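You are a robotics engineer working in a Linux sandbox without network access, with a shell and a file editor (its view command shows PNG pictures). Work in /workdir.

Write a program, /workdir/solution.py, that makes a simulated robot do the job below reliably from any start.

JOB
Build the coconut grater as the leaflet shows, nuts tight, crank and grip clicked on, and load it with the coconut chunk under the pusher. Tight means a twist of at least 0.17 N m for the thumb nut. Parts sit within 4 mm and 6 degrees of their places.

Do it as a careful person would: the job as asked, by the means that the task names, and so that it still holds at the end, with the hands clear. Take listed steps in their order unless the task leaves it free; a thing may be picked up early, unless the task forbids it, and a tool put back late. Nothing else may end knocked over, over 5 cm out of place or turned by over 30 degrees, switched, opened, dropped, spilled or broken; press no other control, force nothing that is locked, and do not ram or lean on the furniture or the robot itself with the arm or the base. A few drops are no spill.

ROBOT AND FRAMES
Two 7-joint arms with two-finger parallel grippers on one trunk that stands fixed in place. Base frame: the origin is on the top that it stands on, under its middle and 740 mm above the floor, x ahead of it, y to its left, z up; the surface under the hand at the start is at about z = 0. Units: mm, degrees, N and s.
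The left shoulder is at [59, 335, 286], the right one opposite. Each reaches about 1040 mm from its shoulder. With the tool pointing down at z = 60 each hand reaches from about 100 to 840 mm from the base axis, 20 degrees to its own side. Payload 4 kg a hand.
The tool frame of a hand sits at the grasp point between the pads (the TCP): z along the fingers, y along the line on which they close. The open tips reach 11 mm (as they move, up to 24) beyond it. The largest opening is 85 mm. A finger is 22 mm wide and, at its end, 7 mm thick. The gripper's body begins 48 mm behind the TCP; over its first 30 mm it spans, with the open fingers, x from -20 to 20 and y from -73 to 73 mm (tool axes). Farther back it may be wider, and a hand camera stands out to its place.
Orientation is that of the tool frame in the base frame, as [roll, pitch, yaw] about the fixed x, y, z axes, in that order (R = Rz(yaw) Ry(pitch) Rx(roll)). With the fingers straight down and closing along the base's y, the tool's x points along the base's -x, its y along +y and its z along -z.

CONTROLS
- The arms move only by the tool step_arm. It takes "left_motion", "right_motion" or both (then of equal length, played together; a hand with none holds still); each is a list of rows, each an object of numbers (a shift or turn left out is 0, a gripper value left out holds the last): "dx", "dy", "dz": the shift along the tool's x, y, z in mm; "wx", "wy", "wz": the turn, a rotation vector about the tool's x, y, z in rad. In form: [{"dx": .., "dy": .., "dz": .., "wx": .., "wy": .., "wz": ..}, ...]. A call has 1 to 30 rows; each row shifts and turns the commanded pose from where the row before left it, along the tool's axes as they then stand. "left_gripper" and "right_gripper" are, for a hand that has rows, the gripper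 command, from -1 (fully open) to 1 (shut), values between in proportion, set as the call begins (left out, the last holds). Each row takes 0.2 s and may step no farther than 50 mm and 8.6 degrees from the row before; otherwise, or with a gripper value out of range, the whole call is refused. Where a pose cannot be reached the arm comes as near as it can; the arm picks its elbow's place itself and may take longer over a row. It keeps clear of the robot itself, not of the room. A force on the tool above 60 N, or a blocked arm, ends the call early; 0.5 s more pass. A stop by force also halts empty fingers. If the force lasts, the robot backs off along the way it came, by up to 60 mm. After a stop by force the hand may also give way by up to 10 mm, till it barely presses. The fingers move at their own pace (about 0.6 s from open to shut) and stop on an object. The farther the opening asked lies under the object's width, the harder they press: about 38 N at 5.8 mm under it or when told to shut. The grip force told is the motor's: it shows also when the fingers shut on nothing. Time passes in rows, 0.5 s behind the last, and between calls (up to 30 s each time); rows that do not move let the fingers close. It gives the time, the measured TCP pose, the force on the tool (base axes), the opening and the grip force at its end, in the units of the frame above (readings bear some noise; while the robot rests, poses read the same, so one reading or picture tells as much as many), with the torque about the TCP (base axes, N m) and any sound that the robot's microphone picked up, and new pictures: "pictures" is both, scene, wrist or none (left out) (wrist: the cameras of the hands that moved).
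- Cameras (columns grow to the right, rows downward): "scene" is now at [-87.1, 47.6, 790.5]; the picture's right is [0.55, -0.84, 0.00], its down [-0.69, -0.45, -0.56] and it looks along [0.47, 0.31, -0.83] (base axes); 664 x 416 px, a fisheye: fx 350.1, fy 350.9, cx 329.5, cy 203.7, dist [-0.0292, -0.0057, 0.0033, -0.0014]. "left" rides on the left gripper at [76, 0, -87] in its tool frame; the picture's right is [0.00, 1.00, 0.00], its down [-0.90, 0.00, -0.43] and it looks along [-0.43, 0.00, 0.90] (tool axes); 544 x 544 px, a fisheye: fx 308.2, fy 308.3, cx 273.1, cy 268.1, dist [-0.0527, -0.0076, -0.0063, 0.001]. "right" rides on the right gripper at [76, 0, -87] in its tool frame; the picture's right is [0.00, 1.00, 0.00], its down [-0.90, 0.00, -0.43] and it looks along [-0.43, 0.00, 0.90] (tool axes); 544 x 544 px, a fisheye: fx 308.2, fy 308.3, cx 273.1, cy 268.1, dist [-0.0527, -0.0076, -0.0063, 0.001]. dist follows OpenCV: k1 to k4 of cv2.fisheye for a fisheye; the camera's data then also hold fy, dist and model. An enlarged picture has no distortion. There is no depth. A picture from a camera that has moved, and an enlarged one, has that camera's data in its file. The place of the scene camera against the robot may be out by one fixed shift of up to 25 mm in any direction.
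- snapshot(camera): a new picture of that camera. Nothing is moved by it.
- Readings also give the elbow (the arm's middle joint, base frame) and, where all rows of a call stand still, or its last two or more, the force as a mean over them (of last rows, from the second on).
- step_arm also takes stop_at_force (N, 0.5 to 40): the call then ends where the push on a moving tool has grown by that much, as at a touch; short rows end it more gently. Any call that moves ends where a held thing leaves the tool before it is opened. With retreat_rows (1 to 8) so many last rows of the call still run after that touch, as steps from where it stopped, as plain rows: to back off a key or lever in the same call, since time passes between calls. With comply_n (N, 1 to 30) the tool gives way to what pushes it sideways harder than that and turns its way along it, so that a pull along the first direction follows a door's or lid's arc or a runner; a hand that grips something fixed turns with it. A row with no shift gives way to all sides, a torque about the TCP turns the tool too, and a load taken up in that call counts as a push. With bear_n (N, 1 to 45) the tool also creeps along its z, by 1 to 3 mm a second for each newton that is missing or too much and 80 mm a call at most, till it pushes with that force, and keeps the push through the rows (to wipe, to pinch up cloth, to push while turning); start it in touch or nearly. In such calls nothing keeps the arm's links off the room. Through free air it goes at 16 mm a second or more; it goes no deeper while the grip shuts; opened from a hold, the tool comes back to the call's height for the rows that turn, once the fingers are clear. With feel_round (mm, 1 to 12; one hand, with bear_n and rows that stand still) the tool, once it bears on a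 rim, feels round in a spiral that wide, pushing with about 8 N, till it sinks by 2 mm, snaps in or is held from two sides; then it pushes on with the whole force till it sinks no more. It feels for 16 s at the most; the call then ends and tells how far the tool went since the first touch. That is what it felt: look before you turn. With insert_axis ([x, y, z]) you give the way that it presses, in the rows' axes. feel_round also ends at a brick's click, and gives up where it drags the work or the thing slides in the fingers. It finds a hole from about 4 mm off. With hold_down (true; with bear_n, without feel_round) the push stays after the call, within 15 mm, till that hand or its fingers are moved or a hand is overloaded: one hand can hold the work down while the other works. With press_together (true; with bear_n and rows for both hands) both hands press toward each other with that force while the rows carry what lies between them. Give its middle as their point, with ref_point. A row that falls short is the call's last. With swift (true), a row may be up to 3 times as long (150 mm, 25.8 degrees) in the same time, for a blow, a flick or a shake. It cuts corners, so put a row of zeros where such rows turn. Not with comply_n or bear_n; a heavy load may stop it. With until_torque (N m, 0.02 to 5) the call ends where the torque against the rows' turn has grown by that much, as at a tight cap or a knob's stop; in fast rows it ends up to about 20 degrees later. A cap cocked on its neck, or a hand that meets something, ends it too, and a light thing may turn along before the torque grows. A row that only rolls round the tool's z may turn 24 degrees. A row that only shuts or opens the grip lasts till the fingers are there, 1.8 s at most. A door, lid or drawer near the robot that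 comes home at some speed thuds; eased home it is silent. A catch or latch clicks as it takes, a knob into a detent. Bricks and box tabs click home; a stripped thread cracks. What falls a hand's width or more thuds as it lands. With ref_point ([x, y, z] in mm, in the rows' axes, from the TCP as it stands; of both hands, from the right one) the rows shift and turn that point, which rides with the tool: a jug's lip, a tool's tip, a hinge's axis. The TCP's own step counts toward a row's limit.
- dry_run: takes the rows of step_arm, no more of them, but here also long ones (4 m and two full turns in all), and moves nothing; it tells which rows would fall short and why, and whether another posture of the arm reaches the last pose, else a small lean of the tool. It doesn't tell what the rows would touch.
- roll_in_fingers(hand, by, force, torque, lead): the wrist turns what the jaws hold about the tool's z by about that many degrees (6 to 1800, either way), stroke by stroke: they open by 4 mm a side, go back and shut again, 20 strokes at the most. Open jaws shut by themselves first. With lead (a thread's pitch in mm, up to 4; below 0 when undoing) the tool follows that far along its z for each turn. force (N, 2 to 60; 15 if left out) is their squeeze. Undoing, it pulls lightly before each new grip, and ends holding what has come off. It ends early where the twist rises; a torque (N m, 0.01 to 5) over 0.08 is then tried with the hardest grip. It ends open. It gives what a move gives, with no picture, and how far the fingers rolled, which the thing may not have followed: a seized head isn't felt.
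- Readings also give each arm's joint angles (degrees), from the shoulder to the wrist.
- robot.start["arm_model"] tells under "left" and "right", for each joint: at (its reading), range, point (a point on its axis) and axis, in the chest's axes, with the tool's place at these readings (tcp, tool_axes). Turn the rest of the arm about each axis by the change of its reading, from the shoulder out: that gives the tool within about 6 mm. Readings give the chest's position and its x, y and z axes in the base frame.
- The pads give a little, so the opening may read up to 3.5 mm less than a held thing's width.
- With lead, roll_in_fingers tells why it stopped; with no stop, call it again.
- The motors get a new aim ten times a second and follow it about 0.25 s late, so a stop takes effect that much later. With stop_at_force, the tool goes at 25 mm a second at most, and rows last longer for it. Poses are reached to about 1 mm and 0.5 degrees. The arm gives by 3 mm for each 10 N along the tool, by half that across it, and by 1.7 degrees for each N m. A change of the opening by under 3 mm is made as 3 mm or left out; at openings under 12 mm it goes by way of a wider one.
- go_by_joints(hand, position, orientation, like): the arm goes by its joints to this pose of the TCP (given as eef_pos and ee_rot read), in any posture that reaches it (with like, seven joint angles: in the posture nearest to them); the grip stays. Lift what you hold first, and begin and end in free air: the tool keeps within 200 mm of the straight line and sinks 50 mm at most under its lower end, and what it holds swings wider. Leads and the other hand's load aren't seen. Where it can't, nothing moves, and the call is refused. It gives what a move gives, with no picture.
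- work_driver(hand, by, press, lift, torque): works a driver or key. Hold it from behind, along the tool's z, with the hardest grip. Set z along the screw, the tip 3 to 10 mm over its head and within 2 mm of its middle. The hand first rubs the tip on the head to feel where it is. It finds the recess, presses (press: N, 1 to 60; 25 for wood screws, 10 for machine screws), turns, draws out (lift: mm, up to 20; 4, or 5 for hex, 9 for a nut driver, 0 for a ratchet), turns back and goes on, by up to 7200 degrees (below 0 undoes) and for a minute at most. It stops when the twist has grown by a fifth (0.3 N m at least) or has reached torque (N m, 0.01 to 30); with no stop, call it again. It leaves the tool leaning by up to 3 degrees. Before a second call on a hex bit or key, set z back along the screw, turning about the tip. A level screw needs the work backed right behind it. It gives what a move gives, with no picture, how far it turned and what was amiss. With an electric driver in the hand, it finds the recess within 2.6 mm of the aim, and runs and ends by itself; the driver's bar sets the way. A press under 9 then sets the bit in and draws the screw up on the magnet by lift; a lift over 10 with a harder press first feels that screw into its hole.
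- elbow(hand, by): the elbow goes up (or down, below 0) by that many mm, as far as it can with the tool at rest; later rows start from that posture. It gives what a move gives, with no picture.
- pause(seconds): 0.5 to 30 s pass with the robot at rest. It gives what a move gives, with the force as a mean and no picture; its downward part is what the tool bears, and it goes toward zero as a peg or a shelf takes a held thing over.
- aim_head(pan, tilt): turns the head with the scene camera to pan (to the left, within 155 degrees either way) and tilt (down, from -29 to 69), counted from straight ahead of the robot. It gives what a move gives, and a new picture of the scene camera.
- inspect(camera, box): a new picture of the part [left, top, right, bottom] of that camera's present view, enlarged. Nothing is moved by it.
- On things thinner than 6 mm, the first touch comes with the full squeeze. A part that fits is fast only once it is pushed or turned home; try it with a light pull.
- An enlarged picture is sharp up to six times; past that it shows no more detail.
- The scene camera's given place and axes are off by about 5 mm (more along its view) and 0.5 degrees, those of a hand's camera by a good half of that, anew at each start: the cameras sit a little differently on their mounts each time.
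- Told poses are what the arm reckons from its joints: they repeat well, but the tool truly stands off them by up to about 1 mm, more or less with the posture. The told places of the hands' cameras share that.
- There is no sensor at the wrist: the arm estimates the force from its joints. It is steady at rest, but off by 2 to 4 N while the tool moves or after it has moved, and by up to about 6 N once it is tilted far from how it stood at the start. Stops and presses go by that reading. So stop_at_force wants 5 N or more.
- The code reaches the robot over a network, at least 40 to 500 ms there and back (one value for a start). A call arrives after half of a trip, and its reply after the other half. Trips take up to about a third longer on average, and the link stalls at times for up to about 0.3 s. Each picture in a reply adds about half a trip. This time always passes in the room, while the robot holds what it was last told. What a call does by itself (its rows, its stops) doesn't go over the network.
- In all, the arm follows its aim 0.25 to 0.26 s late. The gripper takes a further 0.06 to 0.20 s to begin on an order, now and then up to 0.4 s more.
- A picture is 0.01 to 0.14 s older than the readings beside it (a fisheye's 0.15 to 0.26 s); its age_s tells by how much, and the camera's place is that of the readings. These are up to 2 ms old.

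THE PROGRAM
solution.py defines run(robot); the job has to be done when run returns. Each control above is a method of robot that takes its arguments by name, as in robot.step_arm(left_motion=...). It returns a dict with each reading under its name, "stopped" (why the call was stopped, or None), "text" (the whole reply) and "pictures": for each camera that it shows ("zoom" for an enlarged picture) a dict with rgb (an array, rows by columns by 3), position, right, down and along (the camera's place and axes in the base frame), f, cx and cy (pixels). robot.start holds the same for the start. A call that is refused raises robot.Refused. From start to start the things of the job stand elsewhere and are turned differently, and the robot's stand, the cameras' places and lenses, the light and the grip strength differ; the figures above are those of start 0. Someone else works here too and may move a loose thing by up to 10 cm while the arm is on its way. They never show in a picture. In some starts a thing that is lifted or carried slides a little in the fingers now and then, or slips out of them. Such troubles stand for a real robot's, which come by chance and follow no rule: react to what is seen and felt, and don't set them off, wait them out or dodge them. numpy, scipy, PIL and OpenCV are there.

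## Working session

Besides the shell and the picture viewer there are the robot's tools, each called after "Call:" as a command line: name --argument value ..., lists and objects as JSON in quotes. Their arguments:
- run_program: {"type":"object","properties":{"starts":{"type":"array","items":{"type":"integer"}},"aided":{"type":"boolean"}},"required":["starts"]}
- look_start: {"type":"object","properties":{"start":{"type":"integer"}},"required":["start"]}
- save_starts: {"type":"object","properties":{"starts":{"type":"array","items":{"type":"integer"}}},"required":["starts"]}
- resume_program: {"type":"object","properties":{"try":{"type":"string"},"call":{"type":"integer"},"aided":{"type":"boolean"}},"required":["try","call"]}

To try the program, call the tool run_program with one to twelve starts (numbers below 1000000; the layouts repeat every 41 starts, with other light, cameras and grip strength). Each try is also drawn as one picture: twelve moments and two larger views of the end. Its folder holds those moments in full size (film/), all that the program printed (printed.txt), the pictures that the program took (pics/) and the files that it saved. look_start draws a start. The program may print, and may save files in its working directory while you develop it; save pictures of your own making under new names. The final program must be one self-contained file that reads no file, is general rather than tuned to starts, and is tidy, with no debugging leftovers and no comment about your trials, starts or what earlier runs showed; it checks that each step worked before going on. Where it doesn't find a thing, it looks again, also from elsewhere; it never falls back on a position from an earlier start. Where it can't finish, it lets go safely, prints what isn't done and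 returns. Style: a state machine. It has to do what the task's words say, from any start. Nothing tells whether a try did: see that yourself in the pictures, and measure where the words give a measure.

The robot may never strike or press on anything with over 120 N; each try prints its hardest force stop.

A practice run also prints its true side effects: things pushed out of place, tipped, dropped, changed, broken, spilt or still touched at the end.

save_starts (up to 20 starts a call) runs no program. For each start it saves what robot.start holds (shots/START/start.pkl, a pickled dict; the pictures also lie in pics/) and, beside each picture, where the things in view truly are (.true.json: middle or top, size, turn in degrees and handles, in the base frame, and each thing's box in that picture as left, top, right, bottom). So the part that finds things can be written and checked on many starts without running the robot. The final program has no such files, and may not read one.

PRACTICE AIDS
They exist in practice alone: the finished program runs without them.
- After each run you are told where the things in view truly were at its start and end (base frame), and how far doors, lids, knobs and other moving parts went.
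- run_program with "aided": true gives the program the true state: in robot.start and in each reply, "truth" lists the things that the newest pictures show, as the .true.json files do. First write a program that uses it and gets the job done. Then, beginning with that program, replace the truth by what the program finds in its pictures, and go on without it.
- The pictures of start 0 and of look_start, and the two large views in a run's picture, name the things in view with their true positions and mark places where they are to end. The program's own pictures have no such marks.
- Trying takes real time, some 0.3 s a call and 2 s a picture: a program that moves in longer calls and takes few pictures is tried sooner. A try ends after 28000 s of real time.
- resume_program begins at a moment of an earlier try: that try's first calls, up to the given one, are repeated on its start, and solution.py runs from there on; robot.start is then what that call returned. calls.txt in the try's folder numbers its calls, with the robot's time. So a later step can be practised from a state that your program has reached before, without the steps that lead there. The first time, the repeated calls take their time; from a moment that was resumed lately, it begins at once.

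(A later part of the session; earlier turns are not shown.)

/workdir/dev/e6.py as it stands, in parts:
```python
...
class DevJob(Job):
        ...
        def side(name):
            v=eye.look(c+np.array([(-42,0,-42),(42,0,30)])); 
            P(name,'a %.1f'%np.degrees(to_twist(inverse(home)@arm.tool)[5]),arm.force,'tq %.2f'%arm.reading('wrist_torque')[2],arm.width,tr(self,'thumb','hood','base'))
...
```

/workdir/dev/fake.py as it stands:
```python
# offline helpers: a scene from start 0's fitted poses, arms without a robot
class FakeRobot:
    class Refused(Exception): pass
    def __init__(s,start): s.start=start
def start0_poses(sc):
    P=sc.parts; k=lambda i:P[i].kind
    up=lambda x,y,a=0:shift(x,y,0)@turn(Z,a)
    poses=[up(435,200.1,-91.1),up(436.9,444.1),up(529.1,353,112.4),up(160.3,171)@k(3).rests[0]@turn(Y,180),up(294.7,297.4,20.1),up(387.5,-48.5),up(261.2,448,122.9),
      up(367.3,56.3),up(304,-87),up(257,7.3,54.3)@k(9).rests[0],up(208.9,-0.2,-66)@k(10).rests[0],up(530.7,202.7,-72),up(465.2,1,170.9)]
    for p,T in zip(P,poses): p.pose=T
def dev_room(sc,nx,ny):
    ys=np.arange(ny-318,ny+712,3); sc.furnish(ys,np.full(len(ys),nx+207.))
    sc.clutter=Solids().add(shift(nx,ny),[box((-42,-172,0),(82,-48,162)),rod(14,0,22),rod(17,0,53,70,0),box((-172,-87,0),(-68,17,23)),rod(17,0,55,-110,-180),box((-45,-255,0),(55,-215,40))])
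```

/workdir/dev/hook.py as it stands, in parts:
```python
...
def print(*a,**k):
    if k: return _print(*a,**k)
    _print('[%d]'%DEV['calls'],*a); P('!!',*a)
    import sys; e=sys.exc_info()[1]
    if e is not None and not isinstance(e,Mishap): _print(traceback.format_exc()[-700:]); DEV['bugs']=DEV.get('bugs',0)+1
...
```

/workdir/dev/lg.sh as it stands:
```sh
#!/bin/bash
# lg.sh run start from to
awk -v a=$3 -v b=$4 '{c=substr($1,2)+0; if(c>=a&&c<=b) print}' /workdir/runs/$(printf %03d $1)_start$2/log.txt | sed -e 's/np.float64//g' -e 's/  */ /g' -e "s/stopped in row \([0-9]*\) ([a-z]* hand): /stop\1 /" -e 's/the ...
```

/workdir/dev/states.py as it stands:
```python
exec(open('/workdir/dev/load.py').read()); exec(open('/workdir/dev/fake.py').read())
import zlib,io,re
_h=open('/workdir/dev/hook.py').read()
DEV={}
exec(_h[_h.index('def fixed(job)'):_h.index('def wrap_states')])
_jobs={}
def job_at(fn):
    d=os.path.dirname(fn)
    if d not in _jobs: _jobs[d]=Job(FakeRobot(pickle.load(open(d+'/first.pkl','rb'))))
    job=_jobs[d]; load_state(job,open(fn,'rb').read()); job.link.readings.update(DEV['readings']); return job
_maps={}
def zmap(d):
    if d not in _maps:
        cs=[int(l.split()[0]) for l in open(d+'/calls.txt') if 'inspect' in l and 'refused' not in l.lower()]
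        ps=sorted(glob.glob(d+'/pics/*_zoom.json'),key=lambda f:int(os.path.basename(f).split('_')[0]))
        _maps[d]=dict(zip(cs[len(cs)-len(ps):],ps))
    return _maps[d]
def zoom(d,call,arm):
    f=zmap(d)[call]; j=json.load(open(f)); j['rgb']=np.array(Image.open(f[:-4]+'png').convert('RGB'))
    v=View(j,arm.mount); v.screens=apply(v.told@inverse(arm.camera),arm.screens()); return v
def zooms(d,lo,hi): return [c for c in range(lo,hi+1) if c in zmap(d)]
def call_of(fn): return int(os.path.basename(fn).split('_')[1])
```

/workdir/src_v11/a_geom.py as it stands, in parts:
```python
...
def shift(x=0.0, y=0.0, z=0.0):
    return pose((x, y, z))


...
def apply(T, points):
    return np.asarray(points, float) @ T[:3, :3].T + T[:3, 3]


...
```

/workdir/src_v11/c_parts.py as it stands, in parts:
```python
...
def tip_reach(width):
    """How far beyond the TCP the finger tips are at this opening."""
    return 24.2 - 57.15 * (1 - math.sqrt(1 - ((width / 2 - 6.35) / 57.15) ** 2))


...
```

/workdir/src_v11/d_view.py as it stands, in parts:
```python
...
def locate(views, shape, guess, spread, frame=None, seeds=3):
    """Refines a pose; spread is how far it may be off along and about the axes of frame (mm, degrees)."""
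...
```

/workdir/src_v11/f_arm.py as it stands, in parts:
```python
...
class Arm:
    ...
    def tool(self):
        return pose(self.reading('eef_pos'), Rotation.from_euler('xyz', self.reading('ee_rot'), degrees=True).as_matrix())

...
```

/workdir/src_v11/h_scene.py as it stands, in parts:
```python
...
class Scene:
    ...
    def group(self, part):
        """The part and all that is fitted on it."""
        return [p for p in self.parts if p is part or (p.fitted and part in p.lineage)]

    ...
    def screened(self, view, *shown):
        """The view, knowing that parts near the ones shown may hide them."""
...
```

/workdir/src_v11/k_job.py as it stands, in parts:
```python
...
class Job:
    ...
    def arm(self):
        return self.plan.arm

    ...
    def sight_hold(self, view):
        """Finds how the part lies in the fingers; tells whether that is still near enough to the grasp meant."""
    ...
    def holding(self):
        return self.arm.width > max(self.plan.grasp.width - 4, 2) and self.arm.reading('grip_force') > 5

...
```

```bash
cd /workdir && dev/lg.sh 49 19 140 152 150; sed -n 95,212p src/d_view.py; head -12 runs/049_start19/log.txt | cut -c1-200
```

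```text
[141 420s] locate pin 0.85 d[0.5 0.5 0. ] r[-0. -0. 1.3] err[ 1.8 0.6 -0.2] y-80.0 t0 #67
[143 423s] locate pin 0.94 d[ 0.2 0.2 -0.1] r[-0. -0. 0.1] err[ 1.9 0.7 -0.3] y-80.0 t0 #68
[144 427s] step left 10 {'t_force': 10} [246.4, -123.1, 27.3] F [-0.1, -0.3, 0.1] w 31.6 0.0 
[145 429s] step left 3 {'gripper': 1.0} [246.6, -123.3, 28.3] F [-0.3, -0.6, 0.2] w 17.9 32.6 
[145 429s] LIFT lock pin 
[147 434s] CARRY lock pin 
[148 434s] locate pin 0.91 d[ 0.7 0.3 -0. ] r[0.1 0.3 0.5] err[ 2.4 1.3 -1. ] y-80.0 t0 #69
[148 434s] locate pinPEG 0.97 d[-0. 0.1 0. ] r[-0. 0. -0.] err[ 2.4 1.3 -1. ] y-80.0 t0 #70
[152 445s] ALIGN lock pin left 0.7 [-0.26, -0.03, -0.96]
    slope = np.linalg.norm(profile[:, 2:] - profile[:, :-2], axis=2) * sigma / stride
    before, here, after = slope[:, :-2], slope[:, 1:-1], slope[:, 2:]
    offsets = offsets[2:-2]
    contrast = np.clip((here - 1.5) / 4.0, 0, 1) * (here >= before) * (here > after)
    merit = contrast * here ** 0.3 * np.exp(-1.5 * (offsets / span) ** 2)
    rows, best = np.arange(len(points)), merit.argmax(1)
    a, b, c = before[rows, best], here[rows, best], after[rows, best]
    found = offsets[best] + stride * np.clip(0.5 * (a - c) / np.minimum(a - 2 * b + c, -1e-6), -0.5, 0.5)
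    return Match(points, normals, pixels + found[:, None] * normals, contrast[rows, best], silhouette, scale)


def edge_maps(view, blur):
    """For each of eight directions, how near each pixel is to an edge that faces that way."""
    if ('maps', blur) not in view.cache:
        tone = view.smooth(0.9 if blur < 2.5 else 1.3)
        gx, gy = (cv2.Sobel(tone, cv2.CV_32F, *order, scale=0.25) for order in ((1, 0), (0, 1)))
        xx, yy, xy = (gx * gx).sum(2), (gy * gy).sum(2), (gx * gy).sum(2)
        facing = 0.5 * np.arctan2(2 * xy, xx - yy)
        slope = np.sqrt(xx + yy) * (0.9 if blur < 2.5 else 1.3)
        u, v = np.meshgrid(*(np.arange(n, dtype=np.float32) for n in view.size))
        ridge = np.ones(slope.shape, bool)
        for s in (1, -1):
            ridge &= slope >= cv2.remap(slope, u + s * np.cos(facing), v + s * np.sin(facing), cv2.INTER_LINEAR)
        strength = np.clip((slope - 2.0) / 5.0, 0, 1) * ridge
        maps = []
        for k in range(8):
            wide = cv2.dilate(strength * np.clip((np.cos(2 * (facing - k * np.pi / 8)) - 0.5) / 0.35, 0, 1).astype(np.float32),
                              cv2.getStructuringElement(cv2.MORPH_ELLIPSE, (2 * round(blur) + 1,) * 2))
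            maps.append(cv2.GaussianBlur(wide, (0, 0), 0.6 * blur))
        view.cache['maps', blur] = np.array(maps)
    return view.cache['maps', blur]


def scan(view, shape, poses, tolerance, count=160):
    """Scores poses of a shape that lie close together by the picture edges under its edges."""
    middle = poses[len(poses) // 2]
    points, directions, _ = shape.outline(apply(inverse(middle), view.eye), count)
    world = apply(middle, points)
    keep = view.shows(view.project(world)) & unhidden(world, view.eye, view.screens)
    if keep.sum() < 12:
        return np.zeros(len(poses))
    maps = edge_maps(view, max(1, round(tolerance * view.scale(apply(middle, shape.middle)))))
    rotations, origins = poses[:, :3, :3].transpose(0, 2, 1), poses[:, None, :3, 3]
    pixels = view.project(points[keep] @ rotations + origins)
    tangents = view.project((points + directions)[keep] @ rotations + origins) - pixels
    bins = np.round(np.arctan2(tangents[..., 0], -tangents[..., 1]) * 8 / np.pi).astype(int) % 8
    u, v = np.clip(np.round(pixels), 0, view.size - 1).astype(int).transpose(2, 0, 1)
    return maps[bins, v, u].mean(1)


def fit(sights, spread, reaches, start=None):
    """Finds the values that lay shapes on their edges, and the share of edge points that agree.

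    A sight is (view, shape, place); place(values) gives the shape's pose. The values are
    expected within spread of zero.
    """
    spread = np.asarray(spread, float)
    values = np.zeros(len(spread)) if start is None else np.array(start, float)
    free = np.flatnonzero(spread)
    prior = 1 / spread[free] ** 2

    def errors(at):
        return np.concatenate([m.errors(view, place(at)) for m, (view, _, place) in zip(matches, sights)])

    for reach in reaches:
        matches = [match_edges(view, shape, place(values), reach) for view, shape, place in sights]
        trust = np.concatenate([m.weights * np.where(m.silhouette, 1.0, 0.6) for m in matches])
        if len(trust) < 12:
            return values, 0.0
        blur = np.concatenate([np.full(len(m.weights), max(0.35 * reach, 0.6 / m.scale)) for m in matches])
        miss = errors(values)
        nudges = 0.01 * spread[free, None] * np.eye(len(spread))[free]
        slopes = np.stack([(errors(values + d) - miss) / d.sum() for d in nudges], 1)
        for _ in range(3):
            weights = 0.15 * trust / (blur * (1 + (miss / blur) ** 2)) ** 2
            change = -np.linalg.solve(slopes.T @ (slopes * weights[:, None]) + np.diag(prior),
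                                      slopes.T @ (weights * miss) + prior * values[free])
            values[free] += change
            miss = miss + slopes @ change
    near = np.concatenate([np.full(len(m.weights), max(0.5, 1.0 / m.scale)) for m in matches])
    return values, float(np.concatenate([m.weights for m in matches]) @ (np.abs(miss) < near) / max(len(miss), 40))


def locate(views, shape, guess, spread, frame=None, seeds=3):
    """Refines a pose; spread is how far it may be off along and about the axes of frame (mm, degrees)."""
    frame = shift(*apply(guess, shape.middle)) if frame is None else frame
    spread = np.concatenate([spread[:3], np.radians(spread[3:])])
    local = inverse(frame) @ guess

    def place(values):
        return frame @ from_twist(values) @ local

    lever = np.linalg.norm(apply(local, shape.corners), axis=1).max()
    extents = 2 * spread * (1, 1, 1, lever, lever, lever)
    pitch = 0.9
    while np.prod(2 * (extents // pitch) + 1) > 4000:
        pitch *= 1.15
    axes = [np.arange(-(e // pitch), e // pitch + 1) * pitch for e in extents]
    grid = np.stack(np.meshgrid(*axes, indexing='ij'), -1).reshape(-1, 6)
    twists = grid / (1, 1, 1, lever, lever, lever)
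    moves = np.tile(np.eye(4), (len(grid), 1, 1))
    moves[:, :3, 3], moves[:, :3, :3] = twists[:, :3], Rotation.from_rotvec(twists[:, 3:]).as_matrix()
    merit = sum(scan(view, shape, frame @ moves @ local, 0.6 * pitch) for view in views) / len(views)
    merit -= 0.01 * ((twists / np.maximum(spread, 1e-9)) ** 2).sum(1)
    results = []
    for _ in range(seeds):
        k = merit.argmax()
        if results and merit[k] < 0.75 * top:
            break
        top = merit[k] if not results else top
        reaches = [r for r in (3.0, 2.0) if r < 1.5 * pitch] + [1.4, 1.0, 0.7]
        values, score = fit([(view, shape, place) for view in views], spread, reaches, twists[k])
        results.append((score - 0.005 * ((values / np.maximum(spread, 1e-9)) ** 2).sum(), score, place(values)))
        merit[np.linalg.norm(grid - grid[k], axis=1) < 2.1 * pitch] = -1
    _, score, found = max(results, key=lambda r: r[0])
    return found, score


[0 0s] START  
[5 18s]   go right dq 68 off 9.1 [30.  0.  8. 74.  0. 88. 69.] [432.2, -183.3, 494.6] []
[6 23s]   go right dq 77 off 9.2 [ 10.  -3.  -2.  46.   7. 103.  -8.] [419.6, -288.7, 684.7] []
[9 25s]   locate group 0.92 d[ 0.7 -2.  -3.7] r[-0.  0. -0.]  #1
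[11 25s]   locate group 0.95 d[-0.3 -3.1  2.3] r[-0. -0.  0.]  #2
[13 25s] SURVEY  
[17 35s]   blob [367. 169.] 1672 cradle 1.03 err[-0.1 -2.6 -0. ] y-88.0 t0 #3
[18 35s]   blob [193. 347.] 850 hood 1.27 err[-0.5 -2.2 -0.1] y108.0 t0 #4
[19 35s]   blob [ 86. 125.] 128 nut 1.05 err[-0.6 -2.5 -0.3] y93.0 t0 #5
[20 35s]   blob [235. 235.] 123 chunk 1.07 err[-0.2 -2.5 -0.3] y-156.0 t0 #6
[21 35s]   blob [276. 215.] 41 chunk 0.37 err[ 43.  -26.9  -0.2] y-156.0 t0 #7
[22 35s]   blob [363. 236.] 17 chunk 0.25 err[135.6  -0.4  -0.2] y-156.0 t0 #8
```

```bash
cd /workdir && cat > dev/t54.py <<'EOF'
exec(open('/workdir/dev/states.py').read())
np.set_printoptions(precision=1,suppress=True,linewidth=200)
# in-hand estimates right after a fresh lift: change against the prior, in the tool frame
want=sys.argv[1]
for d in sorted(glob.glob('runs/04[89]_start*')):
    log=open(d+'/log.txt').read()
    for m in re.finditer(r'LIFT ([a-z ]+) \n\[(\d+) \d+s\] CARRY',log):
        if want not in m.group(1): continue
        c=int(m.group(2)); job=job_at(d+'/state_%04d_CARRY.pkl'%c); part,arm=job.part,job.arm
        if not job.holding(): continue
        view=zoom(d,c+1,arm); held=part.held
        part.pose=arm.tool@held; v=job.scene.screened(view,part); pinch=arm.tool@shift(0,0,tip_reach(arm.width)-8)
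        _,s0=locate([v],part.kind.shape,part.pose,(1.5,0.7,1,0.3,0.3,1),pinch)
        job.sight_hold(view)
        tip=np.array(part.kind.tip[0]) if part.kind.tip else part.kind.shape.middle
        a,b=apply(held,tip),apply(part.held,tip)
        print(d[5:],c,arm.side[0],'tip',a,'moved',b-a,'rot',Rotation.from_matrix(part.held[:3,:3]@held[:3,:3].T).as_rotvec(degrees=True),'pinned %.2f'%s0)
EOF
OMP_NUM_THREADS=1 python3 dev/t54.py pin
```

```text
048_start1 159 r tip [-58.4  -0.8  34.6] moved [-1.3  1.3  0.6] rot [-0.8  0.2 -0.8] pinned 0.89
048_start12 207 r tip [-58.6  -0.5  34.6] moved [-0.6  0.6  0.5] rot [ 0.4 -0.   0.4] pinned 0.94
048_start16 130 l tip [-60.2  -0.3  17. ] moved [-0.6  0.1  0.6] rot [-0.1 -0.  -0.2] pinned 0.99
048_start16 180 r tip [-58.8   0.   35.4] moved [ 0.1 -0.7  0.5] rot [0.2 0.5 0.3] pinned 0.91
048_start17 144 r tip [-59.3   0.2  35.2] moved [-0.5 -0.6  0.8] rot [-0.8  0.1 -0.4] pinned 0.81
048_start18 191 r tip [-60.4   0.5  17.1] moved [-0.7  0.6  0.4] rot [ 0.2  0.7 -0.1] pinned 0.97
048_start19 146 l tip [-58.6  -0.9  34.1] moved [-0.7  1.5  0.5] rot [ 0.2  0.4 -0.2] pinned 0.85
048_start2 141 r tip [-58.1  -0.4  34.5] moved [-0.5  0.4 -0.1] rot [-0.6 -0.1 -0.2] pinned 0.96
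048_start4 139 l tip [-60.1   0.4  16.4] moved [-0.4 -0.1  1.5] rot [-0.3  0.6 -0.1] pinned 1.00
048_start6 194 r tip [-52.8   0.4  51.6] moved [-0.9 -0.4  0.1] rot [-0.4  0.1 -0.3] pinned 0.85
048_start7 135 l tip [-61.4  -1.1  17.6] moved [-0.5  1.   0.3] rot [-1.   0.6 -0.9] pinned 0.94
048_start7 195 r tip [-60.1   0.1  16.7] moved [-0.5  0.2  0.8] rot [-0.1  0.5  0.3] pinned 0.99
048_start8 154 l tip [-59.3   0.6  17.8] moved [ 0.3 -0.8  0.3] rot [0.  0.8 0.3] pinned 0.98
048_start8 191 r tip [-58.9  -0.5  34.6] moved [-0.3  0.5  0.3] rot [-0.3  0.4 -0.5] pinned 0.96
049_start0 156 r tip [-60.3   0.4  17.8] moved [0.3 0.3 0.5] rot [-0.3  0.6 -0.5] pinned 0.96
049_start16 129 l tip [-60.7   0.7  16.7] moved [-0.1 -1.1  0.5] rot [ 0.   1.1 -0. ] pinned 0.88
049_start18 192 r tip [-60.8   0.5  17.2] moved [-0.1 -0.3  0. ] rot [ 0.2 -0.1  0.2] pinned 0.94
049_start19 147 l tip [-58.9  -0.2  36. ] moved [-0.7  0.7  0.4] rot [-0.3  0.3 -0.4] pinned 0.97
049_start19 183 l tip [-52.4   0.2  51.2] moved [-0.8 -0.7  0. ] rot [ 0.7 -0.2  0.4] pinned 0.71
049_start2 139 r tip [-58.6   0.3  34.6] moved [-1.2  0.3  0. ] rot [-0.6 -0.  -0.2] pinned 0.96
049_start20 144 r tip [-58.4  -0.7  35.1] moved [-0.7  0.9  0.2] rot [-0.4 -0.1  0.1] pinned 0.99
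049_start21 162 r tip [-59.1  -0.7  35.4] moved [-0.7  0.9  0.6] rot [-0.7  0.4 -0.7] pinned 0.96
049_start23 139 r tip [-53.   -1.1  50.8] moved [-0.7  1.7  0.6] rot [-0.4 -0.1 -0.3] pinned 0.82
049_start24 142 r tip [-42.6  -0.1  64.6] moved [-0.5 -0.1  0.2] rot [-0.2  0.3  0.1] pinned 0.94
049_start25 155 l tip [53.4  0.3 -2.9] moved [-1.1 -0.1 -1. ] rot [-0.2  1.3  0.4] pinned 0.96
049_start25 175 l tip [60.7 -0.6 17.1] moved [-0.3  0.7 -4.8] rot [-0.6  4.8  0.7] pinned 0.89
049_start25 194 l tip [61.4  0.  16.8] moved [-1.  -0.  -6.7] rot [0.1 6.6 0.2] pinned 0.92
049_start25 213 l tip [60.9  0.8 16.6] moved [-0.2 -0.7 -2.5] rot [-0.3  2.8  0.2] pinned 0.94
049_start25 244 l tip [60.4 -0.9 17.9] moved [-0.1  0.8 -4.3] rot [-0.3  3.9  0.2] pinned 0.92
049_start25 263 l tip [60.1 -0.6 18. ] moved [-0.2  0.3 -3.6] rot [-0.1  3.3  0.4] pinned 0.90
049_start25 282 l tip [59.4  0.5 18. ] moved [ 0.4 -0.1 -2.6] rot [-0.4  2.5  0.6] pinned 0.87
049_start25 313 l tip [59.9 -0.1 17.4] moved [ 0.3  0.5 -3.2] rot [-0.1  3.3  0.7] pinned 0.89
049_start25 344 l tip [60.4  0.8 16.8] moved [ 0.6 -0.5 -3.1] rot [-0.3  3.4  0.3] pinned 0.87
049_start25 375 l tip [60.8  0.5 16.9] moved [ 0.9  0.2 -3.4] rot [-0.4  3.3  1. ] pinned 0.90
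049_start26 157 r tip [-58.4  -0.1  34.7] moved [-0.8  0.6  0.7] rot [0.6 0.2 0.3] pinned 0.79
049_start9 183 r tip [-58.7  -0.6  34.3] moved [-0.9  0.4 -0.1] rot [ 0.6 -0.5  0.6] pinned 0.87
```

```bash
cd /workdir && dev/lg.sh 49 0 178 228 150 | grep -v "locate base\|step right [0-9]* {'t_force': 25"; dev/lg.sh 49 2 580 650 150 | grep -v "locate base\|step right [0-9]* {'t_force': 25\|locate post\|locate drum\|locate cradle" | head -70
```

```text
[179 434s] CARRY drum cradle 
[180 434s] locate cradle 0.85 d[ 0.1 -0.6 0.1] r[-0.4 -0.1 0.2] err[ 0.6 -0.7 0.5] y20.0 t0 #79
[182 441s] ALIGN drum cradle right 0.6 [0.01, 0.01, -1.0]
[183 441s] locate cradle 0.83 d[-0. -0.2 -0.1] r[ 0.1 -0. -0.2] err[-0.6 -0.6 0.1] y-91.0 t1 #80
[186 443s] locate post 0.93 d[0.2 0.5 0.1] r[-0.2 0. 0.1] err[-0.3 -0.2 -0.9] y89.0 t0 #82
[186 443s] locate post 0.93 d[0.1 0.2 0.1] r[ 0.1 -0. 0. ] err[-0.3 -0.1 -0.8] y89.0 t0 #83
[187 443s] locate postPEG 0.96 d[ 0. -0.4 0.1] r[0. 0. 0.] err[-0.2 -0.4 -0.8] y89.0 t0 #84
[188 445s] INSERT drum cradle 
[189 447s] lag [-0.3 0.2 0. ] 0.4 0.3 deg
[190 449s] lag [-0.4 1.1 0. ] -17.8 0.3 deg
[190 449s] step right 14 {'t_force': 8} [434.5, 160.3, 149.8] F [-1.3, 0.7, -2.1] w 55.9 37.6 ['stop7 force
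[190 449s] !! insert: the drum cradle stopped 14 mm short of its seat
[190 449s] RECOVER drum cradle 
[192 454s] CARRY drum cradle 
[193 454s] locate cradle 0.84 d[ 0.3 -0.6 -0.1] r[ 0.1 -0. -0.1] err[-0.7 -0.3 0.3] y-91.0 t0 #85
[194 455s] ALIGN drum cradle right 0.2 [0.0, -0.0, -1.0]
[195 455s] locate cradle 0.82 d[ 0. -0.4 0.1] r[-0.1 -0. 0. ] err[-1.1 -0.9 0.4] y-91.0 t0 #86
[198 457s] locate post 0.97 d[0.5 0.7 0. ] r[-0.4 0.3 -0.1] err[ 0.1 -0.6 -0.9] y89.0 t0 #88
[198 457s] locate post 0.97 d[0.1 0.2 0. ] r[ 0.1 -0.1 0. ] err[ 0.2 -0.5 -0.9] y89.0 t0 #89
[199 457s] locate postPEG 0.97 d[-0.3 0. 0.1] r[0. 0. 0.] err[-0.1 -0.5 -0.9] y89.0 t0 #90
[200 460s] INSERT drum cradle 
[201 462s] lag [-0.3 0.3 0. ] 0.3 0.2 deg
[202 464s] lag [-0.5 0.3 0. ] -19.3 0.2 deg
[202 464s] step right 14 {'t_force': 8} [434.7, 160.9, 151.2] F [-0.8, -1.2, 0.6] w 55.9 38.0 ['stop7 force
[202 464s] !! insert: the drum cradle stopped 15 mm short of its seat
[202 464s] RECOVER drum cradle 
[204 468s] CARRY drum cradle 
[205 468s] locate cradle 0.81 d[-0.1 0.5 -0.3] r[-0. -0.1 0.1] err[-0.2 -0.1 0.1] y-91.0 t0 #91
[206 469s] ALIGN drum cradle right 0.2 [-0.0, -0.0, -1.0]
[207 469s] locate cradle 0.83 d[-0.1 0.1 0.3] r[ 0. 0.1 -0. ] err[-1. -0.6 -0.2] y-91.0 t0 #92
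[210 472s] locate post 0.94 d[0.2 0.5 0. ] r[-0.2 -0.1 0.1] err[-0.3 -0.4 -0.9] y89.0 t0 #94
[210 472s] locate post 0.95 d[0.1 0.2 0. ] r[ 0.1 -0.1 0.1] err[-0.3 -0.4 -0.9] y89.0 t0 #95
[211 472s] locate postPEG 0.99 d[ 0.4 -0.3 0.1] r[0. 0. 0.] err[ 0.1 -0.7 -0.8] y89.0 t0 #96
[212 474s] INSERT drum cradle 
[213 476s] lag [-0.4 -0. -0. ] 0.3 0.2 deg
[214 478s] lag [-0.3 0.4 0. ] -19.2 0.3 deg
[214 478s] step right 14 {'t_force': 8} [435.1, 161.1, 151.2] F [-0.5, -1.1, -0.9] w 55.9 37.7 ['stop7 force
[214 478s] !! insert: the drum cradle stopped 15 mm short of its seat
[214 478s] RECOVER drum cradle 
[216 482s] CARRY drum cradle 
[217 482s] locate cradle 0.82 d[ 0.2 0.1 -0.3] r[-0. 0. 0.1] err[-0.8 -0.3 0.8] y-91.0 t1 #97
[218 483s] ALIGN drum cradle right 0.2 [0.01, 0.0, -1.0]
[219 483s] locate cradle 0.83 d[-0.5 0. 0.4] r[-0. 0.1 -0. ] err[-0.6 -0.5 0.7] y-91.0 t1 #98
[222 486s] locate post 0.95 d[0.3 0.5 0.1] r[-0.1 0.1 -0.1] err[-0.1 -0.5 -0.8] y89.0 t0 #100
[222 486s] locate post 0.96 d[0.1 0.2 0. ] r[ 0.1 -0.1 -0. ] err[-0.1 -0.5 -0.8] y89.0 t0 #101
[223 486s] locate postPEG 0.97 d[-0.2 -0. 0.1] r[0. 0. 0.] err[-0.3 -0.5 -0.7] y89.0 t0 #102
[224 488s] INSERT drum cradle 
[225 490s] lag [-0.7 -0.5 -0. ] 0.1 0.4 deg
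[226 493s] lag [-1. -0.3 0. ] -5.1 0.4 deg
[226 493s] step right 14 {'t_force': 8} [435.2, 159.5, 137.1] F [-1.2, -0.2, 0.7] w 55.9 38.0 ['stop14 force
[227 494s] lag [0.2 0.5 0. ] -1.6 0.2 deg
[227 494s] RELEASE drum cradle 
[581 1198s] STEADY crank grip 
[583 1203s] go left dq 42 off 4.3 [ 5. -1. -4. 114. -33. 66. -83.] [334.9, 132.7, 312.2] []
[587 1209s] step left 9 {'t_force': 10} [333.5, 80.8, 221.4] F [-1.7, 1.1, -0.3] w 61.9 0.0 
[589 1212s] ALIGN crank grip right 5.7 [-0.02, 0.5, -0.87]
[590 1212s] locate grip 0.83 d[ 0.1 -0. 0.3] r[-0.1 -0. -0.1] err[ 2. -0.5 0.3] y-180.0 t90 #161
[592 1214s] locate group 0.35 d[0.2 0.1 0. ] r[-0.1 0.2 0.7] #162
[592 1214s] locate group 0.52 d[0.2 0.1 0. ] r[-0. -0.4 0.9] #163
[592 1214s] locate group 0.59 d[-0.1 -0.1 -0. ] r[ 0.1 -0. -0.3] #164
[592 1214s] swing True 0.3 -20:31 -6:31 0:58 7:34 28:17 err[ 0.8 0.7 -0.5] y119.0 t91 #165
[592 1214s] locate crank 0.57 d[0.1 0.1 0. ] r[ 0.1 -0.2 -0. ] err[ 0.8 0.6 -0.5] y119.0 t91 #166
[592 1214s] locate crank 0.57 d[0. 0. 0.] r[ 0. 0. -0.] err[ 0.8 0.6 -0.5] y119.0 t91 #167
[593 1214s] locate crankPEG 0.60 d[0. 0.2 0.1] r[-0. -0.1 0. ] err[ 0.9 0.9 -0.4] y118.0 t91 #168
[594 1217s] INSERT crank grip 
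[595 1219s] lag [ 0.3 -0. -0.2] 0.1 0.1 deg
[596 1221s] lag [ 0.5 -0. 0.4] -22.4 0.2 deg
[596 1221s] step right 16 {'t_force': 8} [335.0, -20.5, 98.5] F [-2.3, 0.7, 2.2] w 20.8 35.6 ['stop8 force
[596 1221s] !! insert: the crank grip stopped 18 mm short of its seat
[596 1221s] RECOVER crank grip 
[601 1233s] step left 21 {'t_force': 25} [335.3, 133.2, 312.5] F [-0.3, 0.9, -2.5] w 61.1 0.1 
[601 1233s] CARRY crank grip 
[602 1233s] locate grip 0.82 d[ 0.3 -0.5 0. ] r[ 0.5 -0. -0. ] err[ 2.8 -0.9 0.5] y-179.0 t90 #169
[605 1240s] STEADY crank grip 
[607 1246s] go left dq 42 off 7.6 [ 2. -0. -7. 114. -33. 66. -83.] [335.0, 133.1, 311.8] []
[611 1251s] step left 9 {'t_force': 10} [334.5, 80.9, 221.8] F [-0.6, 0.8, 0.4] w 61.1 0.2 
[613 1254s] ALIGN crank grip right 4.8 [0.0, 0.49, -0.87]
[614 1254s] locate grip 0.82 d[0.1 0.3 0.6] r[ 0. -0. -0.] err[ 2.4 -0.8 1. ] y-180.0 t90 #171
[616 1256s] locate group 0.31 d[-0.2 0. 0. ] r[-0.1 -0.3 -0.2] #172
[616 1256s] locate group 0.51 d[0.1 0.2 0.1] r[-0.3 -0.1 1.3] #173
[616 1256s] locate group 0.57 d[-0.1 -0.4 -0. ] r[ 0.1 -0. -0.2] #174
[616 1256s] swing True 0.2 30:19 7:39 0:61 -8:37 -28:29 err[ 1.5 0.6 -0.3] y111.0 t91 #175
[616 1256s] locate crank 0.61 d[ 0.1 0.1 -0. ] r[ 0. -0.4 0.1] err[ 1.6 0.5 -0.3] y111.0 t91 #176
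[616 1256s] locate crank 0.61 d[ 0. 0. -0.] r[0. 0. 0.] err[ 1.6 0.5 -0.4] y111.0 t91 #177
[617 1256s] locate crankPEG 0.64 d[0. 0.5 0.1] r[ 0. -0. 0.] err[ 1.6 0.9 -0.3] y111.0 t91 #178
[618 1259s] INSERT crank grip 
[619 1261s] lag [-0.2 -0. -0. ] -0.1 0.5 deg
[620 1263s] lag [0.8 0. 0.4] -22.1 0.3 deg
[620 1263s] step right 16 {'t_force': 8} [335.8, -19.9, 98.5] F [-2.0, -1.0, 0.9] w 20.8 36.2 ['stop8 force
[620 1263s] !! insert: the crank grip stopped 18 mm short of its seat
[620 1263s] RECOVER crank grip 
[625 1275s] step left 21 {'t_force': 25} [335.7, 133.6, 312.8] F [-1.5, 0.7, -0.7] w 61.1 0.1 
[625 1275s] CARRY crank grip 
[626 1275s] locate grip 0.82 d[-0.4 -0.1 -0.1] r[ 0.5 0.1 -0. ] err[ 2.1 -0.6 1.1] y-179.0 t90 #179
[629 1282s] STEADY crank grip 
[631 1288s] go left dq 42 off 7.1 [ 2. -1. -6. 114. -33. 66. -83.] [335.1, 133.4, 312.3] []
[635 1293s] step left 9 {'t_force': 10} [333.6, 80.3, 220.7] F [-1.2, 1.5, -0.9] w 61.1 0.1 
[637 1296s] ALIGN crank grip right 5.2 [-0.01, 0.48, -0.88]
[638 1296s] locate grip 0.82 d[ 0.1 -0.1 -0.1] r[0.1 0.1 0. ] err[ 2.3 -0.7 0.3] y-179.0 t90 #181
[640 1298s] locate group 0.20 d[ 0.1 -0. -0. ] r[0.1 0.2 0.5] #182
[640 1298s] locate group 0.29 d[ 0.2 -0. 0. ] r[-0.2 -0.2 1.3] #183
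[640 1298s] locate group 0.54 d[-0. 0.1 -0. ] r[ 0.1 -0. -0.2] #184
[640 1298s] swing True 0.3 31:21 7:32 0:51 -6:40 -20:31 err[ 1.5 0.1 -0.3] y98.0 t91 #185
[640 1298s] locate crank 0.52 d[0.1 0.2 0.1] r[ 0.1 -0.4 0. ] err[ 1.5 -0.1 -0.4] y98.0 t91 #186
[640 1298s] locate crank 0.53 d[0. 0. 0.1] r[ 0. 0. -0.] err[ 1.5 -0. -0.3] y98.0 t91 #187
[641 1298s] locate crankPEG 0.65 d[0. 0.3 0.1] r[-0. 0. -0.] err[ 1.5 0.3 -0.2] y97.0 t91 #188
[642 1301s] INSERT crank grip 
[643 1303s] lag [-0.2 0. 0.6] -1.1 0.3 deg
[644 1306s] lag [-0. -0. -0.2] -4.8 0.6 deg
[644 1306s] step right 16 {'t_force': 8} [335.1, -1.8, 99.3] F [-2.0, -10.2, 0.9] w 20.8 36.0 
[644 1306s] CLICK crank grip 
[645 1308s] step right 4 {} [335.4, 0.2, 99.0] F [-2.4, -12.5, 1.7] w 20.8 35.7 
[646 1309s] step right 4 {} [335.5, 1.3, 98.6] F [-3.6, -15.7, 1.6] w 20.8 35.8 
[647 1312s] step right 13 {} [335.9, 3.7, 98.1] F [-1.0, -14.1, 1.1] w 20.3 35.8 ['heard: snap']
[648 1314s] step right 5 {} [334.7, -0.6, 99.0] F [-0.7, 0.3, -2.1] w 20.3 35.5 
[648 1314s] RELEASE crank grip 
```

```bash
cd /workdir && dev/lg.sh 49 16 536 600 190 | grep -v "blob\|locate base\|locate post\|locate drum\|locate cradle" | head -40; echo; dev/lg.sh 49 18 606 660 190 | grep -v "locate base" | head -40; echo;  dev/lg.sh 49 26 195 240 190 | grep -v "locate base" | head -50
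```

```text
[536 1132s] locate grip 0.86 d[-0. 0.2 0.1] r[-0. 0. -0.] err[-1.1 0.6 0.3] y174.0 t88 #150
[537 1135s] step right 9 {'t_force': 10} [230.5, 292.1, 28.6] F [0.3, -0.3, 0.7] w 34.8 0.0 
[538 1137s] step right 3 {'gripper': 1.0} [230.5, 292.1, 28.5] F [0.1, -0.3, 1.0] w 20.1 28.7 
[538 1137s] LIFT crank grip 
[540 1142s] CARRY crank grip 
[541 1142s] locate grip 0.85 d[0. 0.7 0.2] r[ 0.1 0.3 -0.1] err[-0.8 0.1 -0.6] y176.0 t87 #151
[544 1149s] STEADY crank grip 
[549 1159s] step left 9 {'t_force': 10} [409.9, 201.0, 221.6] F [0.4, -0.8, 0.8] w 61.2 0.0 
[551 1162s] ALIGN crank grip right 1.3 [-0.28, 0.24, -0.93]
[552 1162s] locate grip 0.88 d[-0.4 -1.1 1.7] r[ 3.2 0.1 -0.4] err[-0.2 -0. -0.5] y-10.0 t93 #153
[554 1164s] locate group 0.63 d[-0. -0. 0.] r[0.1 0.1 0.3] #154
[554 1164s] locate group 0.62 d[-0. -0.1 -0. ] r[ 0.4 0.1 -0.1] #155
[554 1164s] locate group 0.64 d[-0.1 0.5 0.2] r[-0.5 -0. -0.4] #156
[554 1164s] swing True 0.8 -24:0 -14:47 1:54 14:35 15:33 err[ 0.2 0.7 -0.5] y175.0 t90 #157
[554 1164s] locate crank 0.69 d[ 0.7 0.1 -0. ] r[-0.2 0.2 0.1] err[ 0.4 0.7 -0.4] y175.0 t90 #158
[554 1164s] locate crank 0.63 d[0.3 0. 0.1] r[-0. 0.3 -0. ] err[ 0.5 0.7 -0.4] y175.0 t90 #159
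[555 1164s] locate crankPEG 0.73 d[0.1 0. 0.1] r[-0. 0.1 -0. ] err[ 0.5 0.8 -0.3] y175.0 t90 #160
[556 1167s] INSERT crank grip 
[557 1169s] lag [ 0.2 0. -0. ] -0.4 0.2 deg
[557 1169s] step right 6 {} [416.7, 91.6, 96.9] F [-0.3, -0.4, 1.3] w 0.0 23.6 ['stop6 the held thing left the tool; the commanded pose is now the']
[557 1169s] !! insert: the right arm did not get through
[557 1169s] RECOVER crank grip 
[559 1174s] step right 14 {'t_force': 25} [434.0, 92.2, 161.7] F [-0.9, -0.6, 1.8] w 34.8 0.1 
[562 1182s] step left 22 {'t_force': 25} [409.5, 253.5, 312.9] F [0.4, -0.6, 0.8] w 61.2 0.1 
[562 1182s] CHOOSE 
[562 1182s] SEARCH 
[576 1209s] go left dq 26 off 6.2 [ 39. -4. -5. 124. 27. 55. 79.] [343.9, 215.2, 266.4] []
[598 1247s] go left dq 55 off 7.3 [22. 3. -4. 95. -0. 79. 19.] [376.1, 173.7, 353.6] []
[599 1250s] go left dq 56 off 13.1 [ 5. 1. 14. 97. 4. 77. -37.] [401.9, 401.1, 355.4] []
[600 1251s] go left dq 0 off 6.5 [ 5. 1. 14. 97. 4. 77. -37.] [402.0, 400.6, 355.5] []

[608 1235s] GRASP crank grip right 9.4 [-0.01, -0.22, -0.97]
[610 1237s] locate grip 0.93 d[ 1.7 0.9 -0.3] r[-0. 0. 0.2] err[ 1.1 -1.4 0. ] y-93.0 t88 #181
[612 1239s] locate grip 0.86 d[-0.1 -0.3 0.1] r[-0. 0. -0.] err[ 1. -1.7 0.2] y-93.0 t88 #182
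[613 1242s] step right 9 {'t_force': 10} [258.2, 79.2, 27.4] F [3.3, 2.1, -0.5] w 34.7 0.1 
[614 1243s] step right 3 {'gripper': 1.0} [257.5, 80.0, 27.6] F [3.4, 2.3, -0.3] w 20.7 32.6 
[614 1243s] LIFT crank grip 
[616 1248s] CARRY crank grip 
[617 1248s] locate grip 0.83 d[ 0.1 -0.1 0.1] r[-0.2 -0. 0. ] err[ 1.1 -1.6 -0.2] y-104.0 t88 #183
[619 1254s] go right dq 27 off 15.7 [ 14. 19. -23. 72. -4. 102. -60.] [361.4, -107.1, 391.6] ['heard: thud', 'stopped (right hand): the held thing left the tool; the commanded pose is now th
[619 1254s] !! carry: the right arm was stopped on its way
[619 1254s] RECOVER crank grip 
[620 1255s] CHOOSE 
[620 1255s] SEARCH 
[625 1268s] blob [ 402. -329.] 2647 grip 0.40 err[ -2.4 -89.4 0.5] y-4.0 t87 #184
[626 1268s] blob [ 254. -213.] 1423 grip 0.04 err[-51.4 -82.7 11.6] y-4.0 t87 #185
[627 1268s] blob [ 365. -166.] 230 grip 1.07 err[ 0.2 -2.4 0.4] y-4.0 t87 #186
[628 1268s] blob [ 450. -174.] 133 grip 0.37 err[108.5 -24.7 0.5] y-4.0 t87 #187
[629 1268s] blob [ 382. -174.] 82 grip 0.81 err[ 12.4 -16.4 0.5] y-4.0 t87 #188
[629 1268s] CHOOSE 
[629 1268s] APPROACH pusher 
[631 1280s] GRASP pusher right 7.5 [0.0, 0.0, -1.0]
[633 1281s] locate pusher 0.84 d[ 2.8 -0.9 0.3] r[0. 0. 0.2] err[ 0.7 -1.1 -0.2] y-148.0 t0 #189
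[635 1283s] locate pusher 0.83 d[0.1 0.2 0.2] r[0. 0. 0.] err[ 0.8 -0.9 -0. ] y-148.0 t0 #190
[636 1286s] step right 9 {'t_force': 10} [200.5, -49.6, 55.8] F [1.0, 1.1, 1.1] w 46.0 0.0 
[637 1288s] step right 3 {'gripper': 1.0} [200.5, -49.5, 56.1] F [1.2, 1.0, 0.8] w 32.0 32.5 
[637 1288s] LIFT pusher 
[639 1292s] CARRY pusher 
[640 1292s] locate pusher 0.83 d[ 0.2 0.3 -0. ] r[ 0.1 -0.7 0.1] err[ 0.4 -0.6 0.3] y-148.0 t0 #191
[641 1296s] SET_DOWN pusher right 6.8 [-0.01, 0.0, -1.0]
[642 1296s] locate pusher 0.82 d[ 0.2 -0. -0.2] r[0.1 0. 0.1] err[ 0.7 -0.4 0.5] y-180.0 t1 #192
[644 1301s] step right 8 {'t_force': 7} [188.5, -18.4, 56.3] F [1.3, 1.0, 1.3] w 32.0 32.5 ['stop8 force
[649 1308s] locate pusher 0.82 d[-0.7 0.4 0.3] r[0. 0. 0.4] err[ 0.3 -0.6 -0.2] y-180.0 t0 #193
[649 1308s] CHOOSE 
[649 1308s] FINISH pusher 
[651 1315s] !! Not done: crank grip, coconut chunk, pusher
[651 1315s] end; cpu 222 s
[652 1315s] audit bowl[1,1,0] y-125 t0 post[1,0,0] y-180 t0 pin[1,-1,0] y1 t3 cradle[0,0,0] y0 t0 drum[-1,0,1] y-89 t91 hood[1,-1,1] y0 t0 nut[0,0,1] y56 t0 nut[1,0,1] y26 t0 crank[-1,-2,0] 

[196 454s] VERIFY drum cradle 
[197 454s] locate group 0.82 d[0.1 0.2 0.1] r[-0.3 0.1 -0.6] #84
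[197 454s] locate cradle 0.84 d[0.1 0.1 0.4] r[ 0.1 -0.2 -0. ] err[ 0.1 0.1 -0.6] y-85.0 t0 #85
[197 454s] CHOOSE 
[197 454s] APPROACH grater drum 
[198 458s] GRASP grater drum right 4.6 [-0.61, -0.35, -0.71]
[200 460s] locate drum 0.91 d[-1.8 0.6 0.1] r[0. 0. 0.] err[-0.8 0.5 0.3] y96.0 t0 #86
[202 462s] locate drum 0.92 d[ 0.1 0.1 -0.2] r[0. 0. 0.] err[-0.8 0.6 0.1] y96.0 t0 #87
[203 465s] step right 10 {'t_force': 10} [94.7, 55.0, 93.5] F [-0.7, -0.9, -0.5] w 32.5 0.1 
[204 466s] step right 3 {'gripper': 1.0} [94.8, 55.1, 94.0] F [0.6, -1.0, 2.6] w 12.1 33.5 
[204 466s] LIFT grater drum 
[206 470s] CARRY grater drum 
[207 470s] locate drum 0.86 d[-0.3 0.5 0.4] r[-0.1 0.2 0.1] err[-0.3 0.5 0.2] y96.0 t0 #88
[208 474s] go right dq 46 off 32.7 [ 43. 40. -24. 84. -15. 85. 93.] [152.0, 61.6, 215.5] ['heard: thud', 'stopped (right hand): the held thing left the tool; the commanded pose is now the me
[208 474s] !! carry: the right arm was stopped on its way
[208 474s] RECOVER grater drum 
[209 475s] CHOOSE 
[209 475s] SEARCH 
[212 477s] blob [212. -98.] 8 none #89
[213 483s] go right dq 79 off 4.5 [ 44. 3. -17. 95. -9. 78. 32.] [187.8, -1.3, 354.7] []
[223 510s] blob [ 211. -311.] 1427 drum 0.41 err[164.2 -19.6 -0. ] y63.0 t90 #90
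[224 510s] blob [ -3. -267.] 175 drum 0.85 err[-1.1 -0.5 -0. ] y63.0 t90 #91
[225 510s] blob [ 330. -272.] 106 none #92
[225 510s] CHOOSE 
[225 510s] STUDY 
[227 523s] go right dq 66 off 6.9 [ 32. -1. -6. 120. -9. 78. 12.] [171.4, -180.4, 263.5] []
[228 527s] go right dq 66 off 7.2 [ 33. 3. -7. 126. -12. 73. -54.] [136.8, -185.0, 225.3] []
[229 531s] go right dq 66 off 4.2 [ 37. 7. -4. 133. -15. 68. -120.] [99.0, -197.9, 195.7] []
[230 531s] locate drum 0.90 d[-0.2 -1. -0. ] r[-0. 0. 0.2] err[-1.2 -1.3 -0.1] y63.0 t90 #93
[230 531s] merit 1.06
[230 531s] CHOOSE 
[230 531s] APPROACH grater drum 
[231 541s] go right dq 60 off 6.5 [ 25. -4. 4. 101. -7. 80. -61.] [330.1, -186.5, 363.1] []
[232 545s] !! approach: there is no way to the grater drum
[232 545s] RECOVER grater drum 
[233 550s] CHOOSE 
[233 550s] APPROACH grater drum 
[233 550s] !! approach: there is no way to the grater drum
[233 550s] RECOVER grater drum 
[234 560s] CHOOSE 
[234 560s] APPROACH grater drum 
[234 560s] !! approach: there is no way to the grater drum
[234 560s] RECOVER grater drum 
[235 569s] CHOOSE 
[235 569s] APPROACH grater drum 
[235 569s] !! approach: there is no way to the grater drum
[235 569s] RECOVER grater drum 
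[236 578s] CHOOSE 
[236 578s] APPROACH grater drum 
[236 578s] !! approach: there is no way to the grater drum
```

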